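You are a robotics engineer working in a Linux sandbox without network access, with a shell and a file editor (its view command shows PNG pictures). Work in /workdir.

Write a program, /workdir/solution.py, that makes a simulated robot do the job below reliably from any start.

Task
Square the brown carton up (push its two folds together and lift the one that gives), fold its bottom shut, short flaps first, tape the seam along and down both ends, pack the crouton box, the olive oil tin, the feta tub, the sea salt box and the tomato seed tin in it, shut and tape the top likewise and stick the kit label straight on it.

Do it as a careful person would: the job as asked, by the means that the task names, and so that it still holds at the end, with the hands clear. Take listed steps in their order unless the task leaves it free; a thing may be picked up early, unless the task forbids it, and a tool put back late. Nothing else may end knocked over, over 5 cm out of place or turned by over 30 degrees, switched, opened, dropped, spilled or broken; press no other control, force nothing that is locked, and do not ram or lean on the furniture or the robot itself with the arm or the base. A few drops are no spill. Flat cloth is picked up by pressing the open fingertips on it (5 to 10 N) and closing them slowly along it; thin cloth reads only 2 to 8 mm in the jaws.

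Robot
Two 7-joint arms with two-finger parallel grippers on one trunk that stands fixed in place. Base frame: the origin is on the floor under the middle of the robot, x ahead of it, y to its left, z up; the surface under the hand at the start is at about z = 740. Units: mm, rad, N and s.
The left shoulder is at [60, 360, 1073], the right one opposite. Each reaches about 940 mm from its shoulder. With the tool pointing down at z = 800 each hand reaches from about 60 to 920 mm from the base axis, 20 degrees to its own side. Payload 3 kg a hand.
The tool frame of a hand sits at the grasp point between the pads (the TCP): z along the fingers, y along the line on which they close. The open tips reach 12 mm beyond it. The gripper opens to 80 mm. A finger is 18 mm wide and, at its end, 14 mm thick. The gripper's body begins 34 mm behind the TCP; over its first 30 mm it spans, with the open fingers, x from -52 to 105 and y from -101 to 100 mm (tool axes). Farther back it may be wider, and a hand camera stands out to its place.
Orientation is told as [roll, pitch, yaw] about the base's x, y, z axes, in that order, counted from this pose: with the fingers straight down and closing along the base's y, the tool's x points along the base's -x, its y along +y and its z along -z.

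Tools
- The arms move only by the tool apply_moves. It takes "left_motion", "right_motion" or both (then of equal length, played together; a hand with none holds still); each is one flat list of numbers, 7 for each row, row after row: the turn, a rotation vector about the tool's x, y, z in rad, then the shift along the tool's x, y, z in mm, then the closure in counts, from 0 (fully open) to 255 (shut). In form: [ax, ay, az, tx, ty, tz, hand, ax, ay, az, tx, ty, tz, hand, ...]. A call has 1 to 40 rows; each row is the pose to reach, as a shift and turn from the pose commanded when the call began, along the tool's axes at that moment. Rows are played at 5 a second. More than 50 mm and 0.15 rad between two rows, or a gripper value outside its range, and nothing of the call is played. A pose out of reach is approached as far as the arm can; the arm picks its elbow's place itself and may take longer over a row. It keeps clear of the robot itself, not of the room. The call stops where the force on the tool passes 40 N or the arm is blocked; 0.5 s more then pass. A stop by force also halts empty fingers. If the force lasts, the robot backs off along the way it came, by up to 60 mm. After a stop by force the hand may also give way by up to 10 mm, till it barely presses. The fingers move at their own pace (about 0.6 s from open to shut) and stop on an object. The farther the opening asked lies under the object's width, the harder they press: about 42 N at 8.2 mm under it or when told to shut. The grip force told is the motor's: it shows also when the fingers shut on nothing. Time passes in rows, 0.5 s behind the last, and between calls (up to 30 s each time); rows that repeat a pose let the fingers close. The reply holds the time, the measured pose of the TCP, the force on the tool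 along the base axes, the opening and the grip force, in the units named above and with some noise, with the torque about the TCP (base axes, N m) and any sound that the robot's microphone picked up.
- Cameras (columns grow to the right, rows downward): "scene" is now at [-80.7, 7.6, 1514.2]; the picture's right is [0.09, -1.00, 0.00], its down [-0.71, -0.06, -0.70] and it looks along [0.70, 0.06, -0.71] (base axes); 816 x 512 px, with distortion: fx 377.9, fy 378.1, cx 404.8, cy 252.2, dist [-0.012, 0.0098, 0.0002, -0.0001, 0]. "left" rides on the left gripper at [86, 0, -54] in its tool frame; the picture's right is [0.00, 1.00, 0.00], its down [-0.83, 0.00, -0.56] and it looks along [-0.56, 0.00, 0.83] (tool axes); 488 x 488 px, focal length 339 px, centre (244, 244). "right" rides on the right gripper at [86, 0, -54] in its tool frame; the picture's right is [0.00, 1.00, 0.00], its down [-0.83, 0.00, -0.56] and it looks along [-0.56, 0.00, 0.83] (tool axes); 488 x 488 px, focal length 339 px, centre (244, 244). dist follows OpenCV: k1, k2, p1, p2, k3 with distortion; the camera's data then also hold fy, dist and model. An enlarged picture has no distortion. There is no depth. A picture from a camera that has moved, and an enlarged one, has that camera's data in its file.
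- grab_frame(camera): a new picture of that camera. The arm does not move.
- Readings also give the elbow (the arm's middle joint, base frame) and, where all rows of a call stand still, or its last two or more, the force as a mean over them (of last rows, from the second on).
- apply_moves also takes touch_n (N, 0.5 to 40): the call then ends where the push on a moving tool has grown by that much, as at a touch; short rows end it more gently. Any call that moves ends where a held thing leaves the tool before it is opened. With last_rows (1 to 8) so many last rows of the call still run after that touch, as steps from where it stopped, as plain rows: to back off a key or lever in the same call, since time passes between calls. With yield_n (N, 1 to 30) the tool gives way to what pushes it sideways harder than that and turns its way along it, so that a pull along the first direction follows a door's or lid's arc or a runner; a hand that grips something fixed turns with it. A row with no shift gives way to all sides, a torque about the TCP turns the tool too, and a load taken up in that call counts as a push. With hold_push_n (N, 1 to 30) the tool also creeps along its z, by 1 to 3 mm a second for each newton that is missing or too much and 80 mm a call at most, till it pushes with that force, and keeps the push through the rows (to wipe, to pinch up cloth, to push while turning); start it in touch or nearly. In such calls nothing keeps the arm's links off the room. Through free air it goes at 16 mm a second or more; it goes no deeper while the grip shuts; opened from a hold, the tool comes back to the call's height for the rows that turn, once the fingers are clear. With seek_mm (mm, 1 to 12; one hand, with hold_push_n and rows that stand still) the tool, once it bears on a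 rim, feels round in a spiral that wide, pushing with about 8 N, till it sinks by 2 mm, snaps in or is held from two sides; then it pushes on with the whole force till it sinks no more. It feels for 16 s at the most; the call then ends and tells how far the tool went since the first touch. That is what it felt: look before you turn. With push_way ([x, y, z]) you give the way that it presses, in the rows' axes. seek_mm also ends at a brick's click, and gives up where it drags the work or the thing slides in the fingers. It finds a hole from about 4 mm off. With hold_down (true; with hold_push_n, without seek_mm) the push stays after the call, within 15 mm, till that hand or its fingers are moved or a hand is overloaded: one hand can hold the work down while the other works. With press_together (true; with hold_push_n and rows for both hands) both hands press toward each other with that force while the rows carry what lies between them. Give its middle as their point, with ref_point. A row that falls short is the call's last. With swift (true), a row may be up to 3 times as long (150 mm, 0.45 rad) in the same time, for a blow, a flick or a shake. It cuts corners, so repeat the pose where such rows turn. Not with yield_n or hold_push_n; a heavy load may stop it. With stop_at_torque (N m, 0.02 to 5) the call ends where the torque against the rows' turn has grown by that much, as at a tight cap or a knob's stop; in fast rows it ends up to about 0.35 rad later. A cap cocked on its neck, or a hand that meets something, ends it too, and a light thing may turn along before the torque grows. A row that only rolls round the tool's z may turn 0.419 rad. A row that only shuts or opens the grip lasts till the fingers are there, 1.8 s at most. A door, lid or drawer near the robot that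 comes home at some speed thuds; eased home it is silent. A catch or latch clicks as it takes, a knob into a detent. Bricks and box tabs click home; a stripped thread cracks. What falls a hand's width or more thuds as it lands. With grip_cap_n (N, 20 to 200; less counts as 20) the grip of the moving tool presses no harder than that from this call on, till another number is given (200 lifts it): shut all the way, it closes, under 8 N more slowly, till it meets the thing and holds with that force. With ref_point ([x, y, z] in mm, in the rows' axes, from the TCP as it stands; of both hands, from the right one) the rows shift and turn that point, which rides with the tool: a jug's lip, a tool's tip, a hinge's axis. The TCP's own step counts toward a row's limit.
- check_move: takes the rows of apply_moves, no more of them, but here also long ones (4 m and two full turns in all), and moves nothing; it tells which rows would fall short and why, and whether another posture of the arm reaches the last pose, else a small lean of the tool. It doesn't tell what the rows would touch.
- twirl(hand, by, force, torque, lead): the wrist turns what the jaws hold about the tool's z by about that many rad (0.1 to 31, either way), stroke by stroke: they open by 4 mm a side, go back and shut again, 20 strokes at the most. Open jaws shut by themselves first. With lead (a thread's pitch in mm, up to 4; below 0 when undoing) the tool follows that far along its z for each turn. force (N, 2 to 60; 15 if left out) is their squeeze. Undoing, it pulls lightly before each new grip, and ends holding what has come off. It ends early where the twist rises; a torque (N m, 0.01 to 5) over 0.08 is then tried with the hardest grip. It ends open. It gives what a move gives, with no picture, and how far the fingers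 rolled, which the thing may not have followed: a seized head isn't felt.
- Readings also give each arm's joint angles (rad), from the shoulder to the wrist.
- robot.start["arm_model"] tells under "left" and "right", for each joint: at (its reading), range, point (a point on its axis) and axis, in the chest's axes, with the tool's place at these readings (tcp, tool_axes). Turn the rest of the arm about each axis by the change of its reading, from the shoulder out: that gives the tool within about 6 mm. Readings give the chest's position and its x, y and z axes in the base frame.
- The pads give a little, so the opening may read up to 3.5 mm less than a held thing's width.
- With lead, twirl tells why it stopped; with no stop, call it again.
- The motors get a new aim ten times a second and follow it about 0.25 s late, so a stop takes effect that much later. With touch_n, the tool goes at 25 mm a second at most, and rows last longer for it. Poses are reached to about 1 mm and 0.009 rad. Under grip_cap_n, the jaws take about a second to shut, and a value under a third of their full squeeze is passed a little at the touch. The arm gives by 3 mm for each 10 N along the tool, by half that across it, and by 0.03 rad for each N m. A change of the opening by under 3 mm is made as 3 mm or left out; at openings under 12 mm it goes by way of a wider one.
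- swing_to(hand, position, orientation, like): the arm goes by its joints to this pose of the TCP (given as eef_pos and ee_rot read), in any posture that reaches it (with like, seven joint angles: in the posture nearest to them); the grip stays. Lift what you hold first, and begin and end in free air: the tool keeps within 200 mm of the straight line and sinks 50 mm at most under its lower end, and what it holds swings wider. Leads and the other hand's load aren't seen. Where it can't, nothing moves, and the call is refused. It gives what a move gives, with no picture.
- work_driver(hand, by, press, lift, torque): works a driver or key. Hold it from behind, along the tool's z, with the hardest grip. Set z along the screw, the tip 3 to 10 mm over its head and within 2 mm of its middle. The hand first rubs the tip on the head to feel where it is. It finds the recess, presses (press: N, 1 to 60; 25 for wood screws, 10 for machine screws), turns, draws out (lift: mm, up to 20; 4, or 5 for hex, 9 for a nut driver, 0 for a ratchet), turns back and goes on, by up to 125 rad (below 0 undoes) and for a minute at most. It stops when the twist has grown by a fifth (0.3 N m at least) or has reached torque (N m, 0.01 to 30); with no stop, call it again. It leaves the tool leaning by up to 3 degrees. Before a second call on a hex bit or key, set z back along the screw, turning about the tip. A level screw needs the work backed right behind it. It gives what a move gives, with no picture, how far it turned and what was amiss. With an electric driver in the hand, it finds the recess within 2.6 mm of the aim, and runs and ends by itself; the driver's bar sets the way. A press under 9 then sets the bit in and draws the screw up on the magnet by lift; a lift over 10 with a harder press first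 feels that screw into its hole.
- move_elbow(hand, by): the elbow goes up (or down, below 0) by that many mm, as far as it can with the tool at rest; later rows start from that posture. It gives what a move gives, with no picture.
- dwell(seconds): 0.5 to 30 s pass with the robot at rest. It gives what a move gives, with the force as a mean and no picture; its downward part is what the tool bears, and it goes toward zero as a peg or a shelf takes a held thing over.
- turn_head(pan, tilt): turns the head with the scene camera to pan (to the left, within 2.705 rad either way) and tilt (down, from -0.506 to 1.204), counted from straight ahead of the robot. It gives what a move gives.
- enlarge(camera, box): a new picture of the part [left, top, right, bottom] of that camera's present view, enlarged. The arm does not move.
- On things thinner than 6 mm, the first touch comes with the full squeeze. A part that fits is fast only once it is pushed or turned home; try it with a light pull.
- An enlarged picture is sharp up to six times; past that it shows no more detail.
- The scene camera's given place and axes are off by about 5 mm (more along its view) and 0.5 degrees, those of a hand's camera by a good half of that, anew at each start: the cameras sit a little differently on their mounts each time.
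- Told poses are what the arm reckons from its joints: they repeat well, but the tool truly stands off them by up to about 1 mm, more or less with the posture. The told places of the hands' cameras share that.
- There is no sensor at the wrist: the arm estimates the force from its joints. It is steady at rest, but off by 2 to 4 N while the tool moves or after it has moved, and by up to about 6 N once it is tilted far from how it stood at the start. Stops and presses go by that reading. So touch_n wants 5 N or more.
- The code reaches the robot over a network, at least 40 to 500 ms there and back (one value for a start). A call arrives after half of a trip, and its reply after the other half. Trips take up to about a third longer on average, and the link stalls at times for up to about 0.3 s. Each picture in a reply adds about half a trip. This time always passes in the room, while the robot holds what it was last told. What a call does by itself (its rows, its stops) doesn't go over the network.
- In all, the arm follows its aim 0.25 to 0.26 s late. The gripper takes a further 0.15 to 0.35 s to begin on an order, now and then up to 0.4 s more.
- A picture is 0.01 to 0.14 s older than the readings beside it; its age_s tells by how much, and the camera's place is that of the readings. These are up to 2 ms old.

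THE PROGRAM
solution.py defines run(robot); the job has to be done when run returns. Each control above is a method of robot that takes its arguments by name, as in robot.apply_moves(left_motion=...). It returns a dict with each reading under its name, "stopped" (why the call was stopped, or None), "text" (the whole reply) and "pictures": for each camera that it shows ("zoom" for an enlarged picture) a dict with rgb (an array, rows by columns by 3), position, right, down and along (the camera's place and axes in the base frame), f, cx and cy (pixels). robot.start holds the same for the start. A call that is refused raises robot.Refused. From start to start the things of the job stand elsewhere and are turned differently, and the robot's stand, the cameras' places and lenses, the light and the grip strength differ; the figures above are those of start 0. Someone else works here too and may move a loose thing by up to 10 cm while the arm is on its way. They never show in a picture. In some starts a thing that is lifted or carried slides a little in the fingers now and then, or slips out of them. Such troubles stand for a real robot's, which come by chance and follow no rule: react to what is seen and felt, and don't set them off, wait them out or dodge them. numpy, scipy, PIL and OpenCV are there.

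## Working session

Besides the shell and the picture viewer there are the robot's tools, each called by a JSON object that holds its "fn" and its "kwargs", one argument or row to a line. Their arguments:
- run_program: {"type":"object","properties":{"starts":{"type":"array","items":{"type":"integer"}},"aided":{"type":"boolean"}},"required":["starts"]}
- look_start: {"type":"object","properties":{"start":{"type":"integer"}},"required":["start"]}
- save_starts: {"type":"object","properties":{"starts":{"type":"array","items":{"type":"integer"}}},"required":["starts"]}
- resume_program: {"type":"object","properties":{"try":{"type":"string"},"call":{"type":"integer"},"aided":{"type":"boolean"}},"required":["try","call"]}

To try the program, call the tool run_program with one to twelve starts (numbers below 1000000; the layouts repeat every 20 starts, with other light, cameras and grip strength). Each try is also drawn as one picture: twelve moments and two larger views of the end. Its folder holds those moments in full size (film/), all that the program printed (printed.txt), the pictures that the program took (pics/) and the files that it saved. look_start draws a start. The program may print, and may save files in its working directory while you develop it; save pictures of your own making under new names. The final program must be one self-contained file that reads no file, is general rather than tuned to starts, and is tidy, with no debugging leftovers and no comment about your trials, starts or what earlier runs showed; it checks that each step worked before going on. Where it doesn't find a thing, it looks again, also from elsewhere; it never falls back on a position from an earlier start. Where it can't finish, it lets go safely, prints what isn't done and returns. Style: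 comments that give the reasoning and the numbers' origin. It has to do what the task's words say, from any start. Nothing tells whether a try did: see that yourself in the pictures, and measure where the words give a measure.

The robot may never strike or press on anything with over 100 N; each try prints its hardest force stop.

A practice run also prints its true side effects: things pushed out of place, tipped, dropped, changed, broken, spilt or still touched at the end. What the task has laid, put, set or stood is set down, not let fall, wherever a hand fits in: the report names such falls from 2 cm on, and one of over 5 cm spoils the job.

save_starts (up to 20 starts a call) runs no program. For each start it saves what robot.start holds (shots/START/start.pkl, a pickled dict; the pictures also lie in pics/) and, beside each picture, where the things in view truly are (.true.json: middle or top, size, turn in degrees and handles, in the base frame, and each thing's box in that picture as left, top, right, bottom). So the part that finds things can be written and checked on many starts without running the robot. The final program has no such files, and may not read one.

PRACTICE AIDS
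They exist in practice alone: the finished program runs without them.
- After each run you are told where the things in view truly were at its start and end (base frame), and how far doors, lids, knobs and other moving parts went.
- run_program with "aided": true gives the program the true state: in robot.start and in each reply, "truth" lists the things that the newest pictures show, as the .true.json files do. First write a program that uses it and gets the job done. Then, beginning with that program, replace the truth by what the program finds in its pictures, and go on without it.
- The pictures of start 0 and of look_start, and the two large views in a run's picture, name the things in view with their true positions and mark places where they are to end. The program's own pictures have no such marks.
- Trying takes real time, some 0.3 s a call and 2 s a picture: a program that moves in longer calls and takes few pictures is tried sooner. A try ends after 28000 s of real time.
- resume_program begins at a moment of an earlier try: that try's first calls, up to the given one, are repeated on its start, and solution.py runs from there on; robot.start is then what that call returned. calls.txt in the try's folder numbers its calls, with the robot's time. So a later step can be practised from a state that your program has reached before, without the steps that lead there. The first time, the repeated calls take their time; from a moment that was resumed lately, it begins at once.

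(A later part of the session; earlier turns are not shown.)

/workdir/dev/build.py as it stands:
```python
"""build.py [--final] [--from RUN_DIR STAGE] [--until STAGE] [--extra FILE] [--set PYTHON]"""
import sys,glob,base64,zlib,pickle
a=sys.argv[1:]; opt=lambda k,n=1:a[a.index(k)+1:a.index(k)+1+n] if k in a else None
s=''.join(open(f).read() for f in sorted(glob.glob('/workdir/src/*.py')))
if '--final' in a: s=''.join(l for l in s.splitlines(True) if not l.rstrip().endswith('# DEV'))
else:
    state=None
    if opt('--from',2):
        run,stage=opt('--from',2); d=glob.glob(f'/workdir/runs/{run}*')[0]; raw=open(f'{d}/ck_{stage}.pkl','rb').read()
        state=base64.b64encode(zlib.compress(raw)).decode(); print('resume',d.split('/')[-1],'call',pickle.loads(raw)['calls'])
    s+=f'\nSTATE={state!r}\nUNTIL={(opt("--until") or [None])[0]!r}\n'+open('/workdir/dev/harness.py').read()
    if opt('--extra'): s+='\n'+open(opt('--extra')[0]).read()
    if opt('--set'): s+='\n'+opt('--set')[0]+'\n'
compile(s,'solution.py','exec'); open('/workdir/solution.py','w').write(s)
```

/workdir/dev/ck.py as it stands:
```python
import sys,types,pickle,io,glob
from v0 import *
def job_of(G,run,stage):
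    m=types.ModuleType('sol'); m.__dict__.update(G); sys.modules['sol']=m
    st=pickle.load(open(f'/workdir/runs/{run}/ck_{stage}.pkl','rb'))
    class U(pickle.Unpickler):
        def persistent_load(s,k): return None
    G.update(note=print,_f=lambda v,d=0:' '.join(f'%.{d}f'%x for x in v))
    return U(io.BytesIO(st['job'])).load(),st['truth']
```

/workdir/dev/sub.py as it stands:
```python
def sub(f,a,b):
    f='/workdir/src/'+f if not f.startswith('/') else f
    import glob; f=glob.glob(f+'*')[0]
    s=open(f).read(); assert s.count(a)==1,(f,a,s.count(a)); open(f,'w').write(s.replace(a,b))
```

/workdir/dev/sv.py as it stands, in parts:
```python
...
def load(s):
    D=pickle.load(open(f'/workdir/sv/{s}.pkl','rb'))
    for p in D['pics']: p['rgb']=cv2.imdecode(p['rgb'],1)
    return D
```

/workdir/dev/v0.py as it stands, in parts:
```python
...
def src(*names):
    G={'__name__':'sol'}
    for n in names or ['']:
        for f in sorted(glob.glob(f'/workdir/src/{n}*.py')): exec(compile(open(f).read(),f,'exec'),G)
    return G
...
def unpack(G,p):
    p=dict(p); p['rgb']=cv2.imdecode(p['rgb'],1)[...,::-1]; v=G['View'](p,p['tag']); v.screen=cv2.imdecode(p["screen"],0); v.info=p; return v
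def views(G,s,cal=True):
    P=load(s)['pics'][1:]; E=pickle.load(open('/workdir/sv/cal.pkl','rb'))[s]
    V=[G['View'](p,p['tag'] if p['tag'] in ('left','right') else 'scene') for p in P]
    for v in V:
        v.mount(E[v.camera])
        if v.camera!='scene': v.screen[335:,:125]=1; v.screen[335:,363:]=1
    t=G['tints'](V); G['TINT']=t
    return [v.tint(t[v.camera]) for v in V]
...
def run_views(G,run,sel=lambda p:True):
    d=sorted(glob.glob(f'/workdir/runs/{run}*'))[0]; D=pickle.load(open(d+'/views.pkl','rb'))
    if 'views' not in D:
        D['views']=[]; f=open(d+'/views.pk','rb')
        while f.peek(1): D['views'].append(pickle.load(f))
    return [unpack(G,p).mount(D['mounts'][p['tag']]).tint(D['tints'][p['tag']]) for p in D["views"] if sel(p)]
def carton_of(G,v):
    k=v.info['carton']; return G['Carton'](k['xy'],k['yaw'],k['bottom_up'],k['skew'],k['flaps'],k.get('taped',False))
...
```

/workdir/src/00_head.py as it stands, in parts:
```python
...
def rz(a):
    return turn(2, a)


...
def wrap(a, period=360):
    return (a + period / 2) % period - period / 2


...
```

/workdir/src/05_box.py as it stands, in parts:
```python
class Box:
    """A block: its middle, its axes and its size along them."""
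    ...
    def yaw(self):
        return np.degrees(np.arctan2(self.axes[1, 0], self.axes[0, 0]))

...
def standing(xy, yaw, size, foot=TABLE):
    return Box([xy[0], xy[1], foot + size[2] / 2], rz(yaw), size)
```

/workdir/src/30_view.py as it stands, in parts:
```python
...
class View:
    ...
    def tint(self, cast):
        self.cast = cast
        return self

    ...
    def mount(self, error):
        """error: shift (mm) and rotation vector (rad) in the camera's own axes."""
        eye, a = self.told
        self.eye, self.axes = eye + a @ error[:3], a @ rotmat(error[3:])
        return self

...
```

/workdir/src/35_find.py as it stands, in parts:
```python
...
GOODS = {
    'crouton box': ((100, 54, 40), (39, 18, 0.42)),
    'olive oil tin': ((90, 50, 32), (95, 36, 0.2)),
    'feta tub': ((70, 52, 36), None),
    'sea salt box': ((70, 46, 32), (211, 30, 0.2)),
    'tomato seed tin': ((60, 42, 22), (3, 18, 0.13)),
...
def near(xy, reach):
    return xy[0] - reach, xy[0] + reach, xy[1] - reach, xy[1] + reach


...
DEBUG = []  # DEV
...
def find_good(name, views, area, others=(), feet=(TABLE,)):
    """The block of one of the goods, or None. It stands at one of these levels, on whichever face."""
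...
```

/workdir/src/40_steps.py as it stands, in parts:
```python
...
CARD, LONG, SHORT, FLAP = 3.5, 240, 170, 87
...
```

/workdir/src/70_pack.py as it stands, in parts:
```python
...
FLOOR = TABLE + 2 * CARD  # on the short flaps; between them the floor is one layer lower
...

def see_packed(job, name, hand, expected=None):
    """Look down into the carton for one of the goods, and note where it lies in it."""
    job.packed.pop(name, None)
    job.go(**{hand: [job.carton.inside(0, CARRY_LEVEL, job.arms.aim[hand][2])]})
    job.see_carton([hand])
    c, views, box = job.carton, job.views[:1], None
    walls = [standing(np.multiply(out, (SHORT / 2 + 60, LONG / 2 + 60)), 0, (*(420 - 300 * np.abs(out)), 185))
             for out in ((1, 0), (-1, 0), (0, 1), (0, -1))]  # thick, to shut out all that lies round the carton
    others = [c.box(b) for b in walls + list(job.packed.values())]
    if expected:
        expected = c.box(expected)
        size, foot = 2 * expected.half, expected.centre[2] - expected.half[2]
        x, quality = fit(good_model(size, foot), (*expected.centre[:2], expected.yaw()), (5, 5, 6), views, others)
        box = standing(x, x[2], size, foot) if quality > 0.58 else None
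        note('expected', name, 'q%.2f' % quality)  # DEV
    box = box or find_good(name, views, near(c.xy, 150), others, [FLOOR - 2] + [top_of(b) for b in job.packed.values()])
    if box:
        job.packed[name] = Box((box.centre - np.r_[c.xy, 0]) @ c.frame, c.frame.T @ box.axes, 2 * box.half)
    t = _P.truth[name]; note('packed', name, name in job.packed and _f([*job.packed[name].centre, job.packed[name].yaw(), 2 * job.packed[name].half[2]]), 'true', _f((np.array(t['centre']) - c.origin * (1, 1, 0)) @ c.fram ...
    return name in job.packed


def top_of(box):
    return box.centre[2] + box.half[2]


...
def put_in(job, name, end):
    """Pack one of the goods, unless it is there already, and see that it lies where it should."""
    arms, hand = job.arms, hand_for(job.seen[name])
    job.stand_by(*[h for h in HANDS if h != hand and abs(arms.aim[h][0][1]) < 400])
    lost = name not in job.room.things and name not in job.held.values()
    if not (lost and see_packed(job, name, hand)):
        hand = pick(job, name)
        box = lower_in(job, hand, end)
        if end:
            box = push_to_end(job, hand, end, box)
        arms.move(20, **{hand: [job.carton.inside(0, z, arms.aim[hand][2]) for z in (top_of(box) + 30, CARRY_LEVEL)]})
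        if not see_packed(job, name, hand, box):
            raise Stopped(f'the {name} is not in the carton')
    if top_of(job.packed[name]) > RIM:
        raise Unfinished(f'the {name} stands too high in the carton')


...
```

```bash
cd /workdir && cat > /tmp/t1.py <<'EOF'
from ck import *
G=src(); globals().update(G)
import re
for s in (1,2,3,5,8,9,12):
    log=open(f'runs/076_start{s}/log.txt').read()
    calls=[int(m.group(1)) for m in re.finditer(r'^(\d+) hand<see_carton<see_packed',log,re.M)]
    V=run_views(G,f'076_start{s}/'[:-1]+('' if s!=1 else ''),lambda p:p['call'] in calls and p['tag']!='scene') if s!=1 else None
    if s==1:
        D=pickle.load(open('runs/076_start1/views.pkl','rb')); V=[unpack(G,p).mount(D['mounts'][p['tag']]).tint(D['tints'][p['tag']]) for p in D['views'] if p['call'] in calls and p['tag']!='scene']
    packed={}
    for v,name in zip(V,GOODS):
        c=carton_of(G,v)
        walls = [standing(np.multiply(out, (SHORT / 2 + 60, LONG / 2 + 60)), 0, (*(420 - 300 * np.abs(out)), 185)) for out in ((1, 0), (-1, 0), (0, 1), (0, -1))]
        others=[c.box(b) for b in walls]+list(packed.values())
        DEBUG[:]=[0]; t0=time.time()
        box=find_good(name,[v],near(c.xy,150),others,[FLOOR-2]+[top_of(b) for b in packed.values()])
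        t=v.info['truth'][name]
        print(s,name[:6],None if box is None else (box.centre-t['centre']).round(), box and (round(wrap(box.yaw()-t['yaw'],180)),box.half[2]*2), np.round(sorted(DEBUG[1:])[-1:],2), 'true',((np.array(t['centre'])-c.origin)@c.frame).round(), '%.1fs'%(time.time()-t0))
        if abs(((np.array(t['centre'])-c.origin)@c.frame)[0])<80: packed[name]=box or Box(t['centre'],rz(t['yaw']),GOODS[name][0])
EOF
./py /tmp/t1.py
```

```text
1 crouto [-0.  0. -2.] (0, np.float64(40.0)) [[0.83 0.42]] true [ 24.  89. -72.] 0.1s
1 olive  [-1.  1. -2.] (0, np.float64(32.0)) [[0.85 0.37]] true [ 28. -92. -76.] 0.0s
1 feta t [-2.  1.  1.] (0, np.float64(36.0)) [[0.81 0.44]] true [ 27.   1. -76.] 0.1s
1 sea sa None None [] true [115. 481. -82.] 0.3s
1 tomato [-1. -1.  5.] (0, np.float64(22.0)) [[0.74 0.85]] true [ 27.   1. -48.] 0.1s
2 crouto [-1. -0. -2.] (0, np.float64(40.0)) [[0.85 0.54]] true [ 29.  90. -72.] 0.1s
2 olive  [-1.  1. -2.] (0, np.float64(32.0)) [[0.84 0.6 ]] true [ 28. -91. -76.] 0.0s
2 feta t [-2. -0.  1.] (0, np.float64(36.0)) [[0.83 0.68]] true [ 29.  -1. -76.] 0.0s
2 sea sa [-4. -1.  5.] (0, np.float64(32.0)) [[0.77 0.79]] true [ 28.   1. -42.] 0.1s
2 tomato [-4. -3.  5.] (1, np.float64(22.0)) [[0.86 0.93]] true [ 28.   1. -16.] 0.1s
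3 crouto [ 0.  1. -2.] (0, np.float64(40.0)) [[0.75 0.62]] true [ 27.  91. -72.] 0.1s
3 olive  [-1.  1. -2.] (0, np.float64(32.0)) [[0.79 0.65]] true [ 24. -90. -76.] 0.0s
3 feta t [-2.  2.  1.] (0, np.float64(36.0)) [[0.76 0.7 ]] true [ 25.  -1. -76.] 0.1s
3 sea sa [-1.  2.  5.] (-1, np.float64(32.0)) [[0.74 0.8 ]] true [ 25.  -1. -42.] 0.1s
3 tomato [-3. -1.  5.] (0, np.float64(22.0)) [[0.85 0.97]] true [ 25.  -0. -16.] 0.1s
5 crouto [-0. -0. -2.] (0, np.float64(40.0)) [[0.73 0.63]] true [ 25.  90. -72.] 0.1s
5 olive  [-1.  0. -2.] (0, np.float64(32.0)) [[0.73 0.51]] true [ 26. -90. -76.] 0.1s
5 feta t [-1.  2.  1.] (-1, np.float64(36.0)) [[0.66 0.77]] true [ 26.  -0. -76.] 0.0s
5 sea sa [-1.  1.  5.] (0, np.float64(32.0)) [[0.71 0.72]] true [ 26.  -0. -42.] 0.1s
5 tomato [-3. -1.  5.] (0, np.float64(22.0)) [[0.8  0.85]] true [ 25.  -1. -16.] 0.1s
8 crouto [ 1. -0. -2.] (0, np.float64(40.0)) [[0.72 0.62]] true [ 24.  89. -72.] 0.1s
8 olive  [-0.  0. -2.] (1, np.float64(32.0)) [[0.69 0.49]] true [ 28. -93. -76.] 0.0s
8 feta t [ 0. -2.  1.] (0, np.float64(36.0)) [[0.65 0.85]] true [ 26.  -0. -76.] 0.4s
8 sea sa [0. 2. 5.] (0, np.float64(32.0)) [[0.75 0.73]] true [ 25.   0. -42.] 0.1s
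8 tomato [-0.  1.  5.] (0, np.float64(22.0)) [[0.72 0.92]] true [ 26.  -0. -16.] 0.2s
9 crouto [ 1.  1. -2.] (0, np.float64(40.0)) [[0.81 0.5 ]] true [ 28.  89. -72.] 0.1s
9 olive  [ 0.  0. -2.] (-1, np.float64(32.0)) [[0.84 0.52]] true [ 25. -92. -76.] 0.1s
9 feta t [-1.  1.  1.] (0, np.float64(36.0)) [[0.85 0.35]] true [ 27.   0. -76.] 0.0s
9 sea sa [-0. -1.  5.] (0, np.float64(32.0)) [[0.8  0.78]] true [ 25.  -0. -42.] 0.1s
9 tomato [ 0. -2.  5.] (0, np.float64(22.0)) [[0.74 0.85]] true [ 26.   0. -16.] 0.1s
12 crouto [ 2.  1. -2.] (0, np.float64(40.0)) [[0.7  0.57]] true [ 25.  90. -72.] 0.1s
12 olive  [-1.  1. -2.] (0, np.float64(32.0)) [[0.67 0.46]] true [ 28. -91. -76.] 0.1s
12 feta t [-2.  1.  1.] (0, np.float64(36.0)) [[0.61 0.86]] true [ 27.   1. -76.] 0.4s
```

```bash
cd /workdir && cat > /tmp/e1.py <<'EOF'
from sub import sub
a=open('/workdir/src/70_pack.py').read(); i=a.index('    if expected:'); j=a.index('    if box:\n')
open('/workdir/src/70_pack.py','w').write(a[:i]+'''    box = find_good(name, job.views[:1], near(c.xy, 150), others,
                    [top_of(b) for b in job.packed.values()][::-1] + [FLOOR - 2])
'''+a[j:])
sub('70_','def see_packed(job, name, hand, expected=None):','def see_packed(job, name, hand):')
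sub('70_','    c, views, box = job.carton, job.views[:1], None\n','    c = job.carton\n')
sub('70_','see_packed(job, name, hand, box)','see_packed(job, name, hand)')
EOF
./py /tmp/e1.py && ./py dev/build.py
```

```text
(no output)
```

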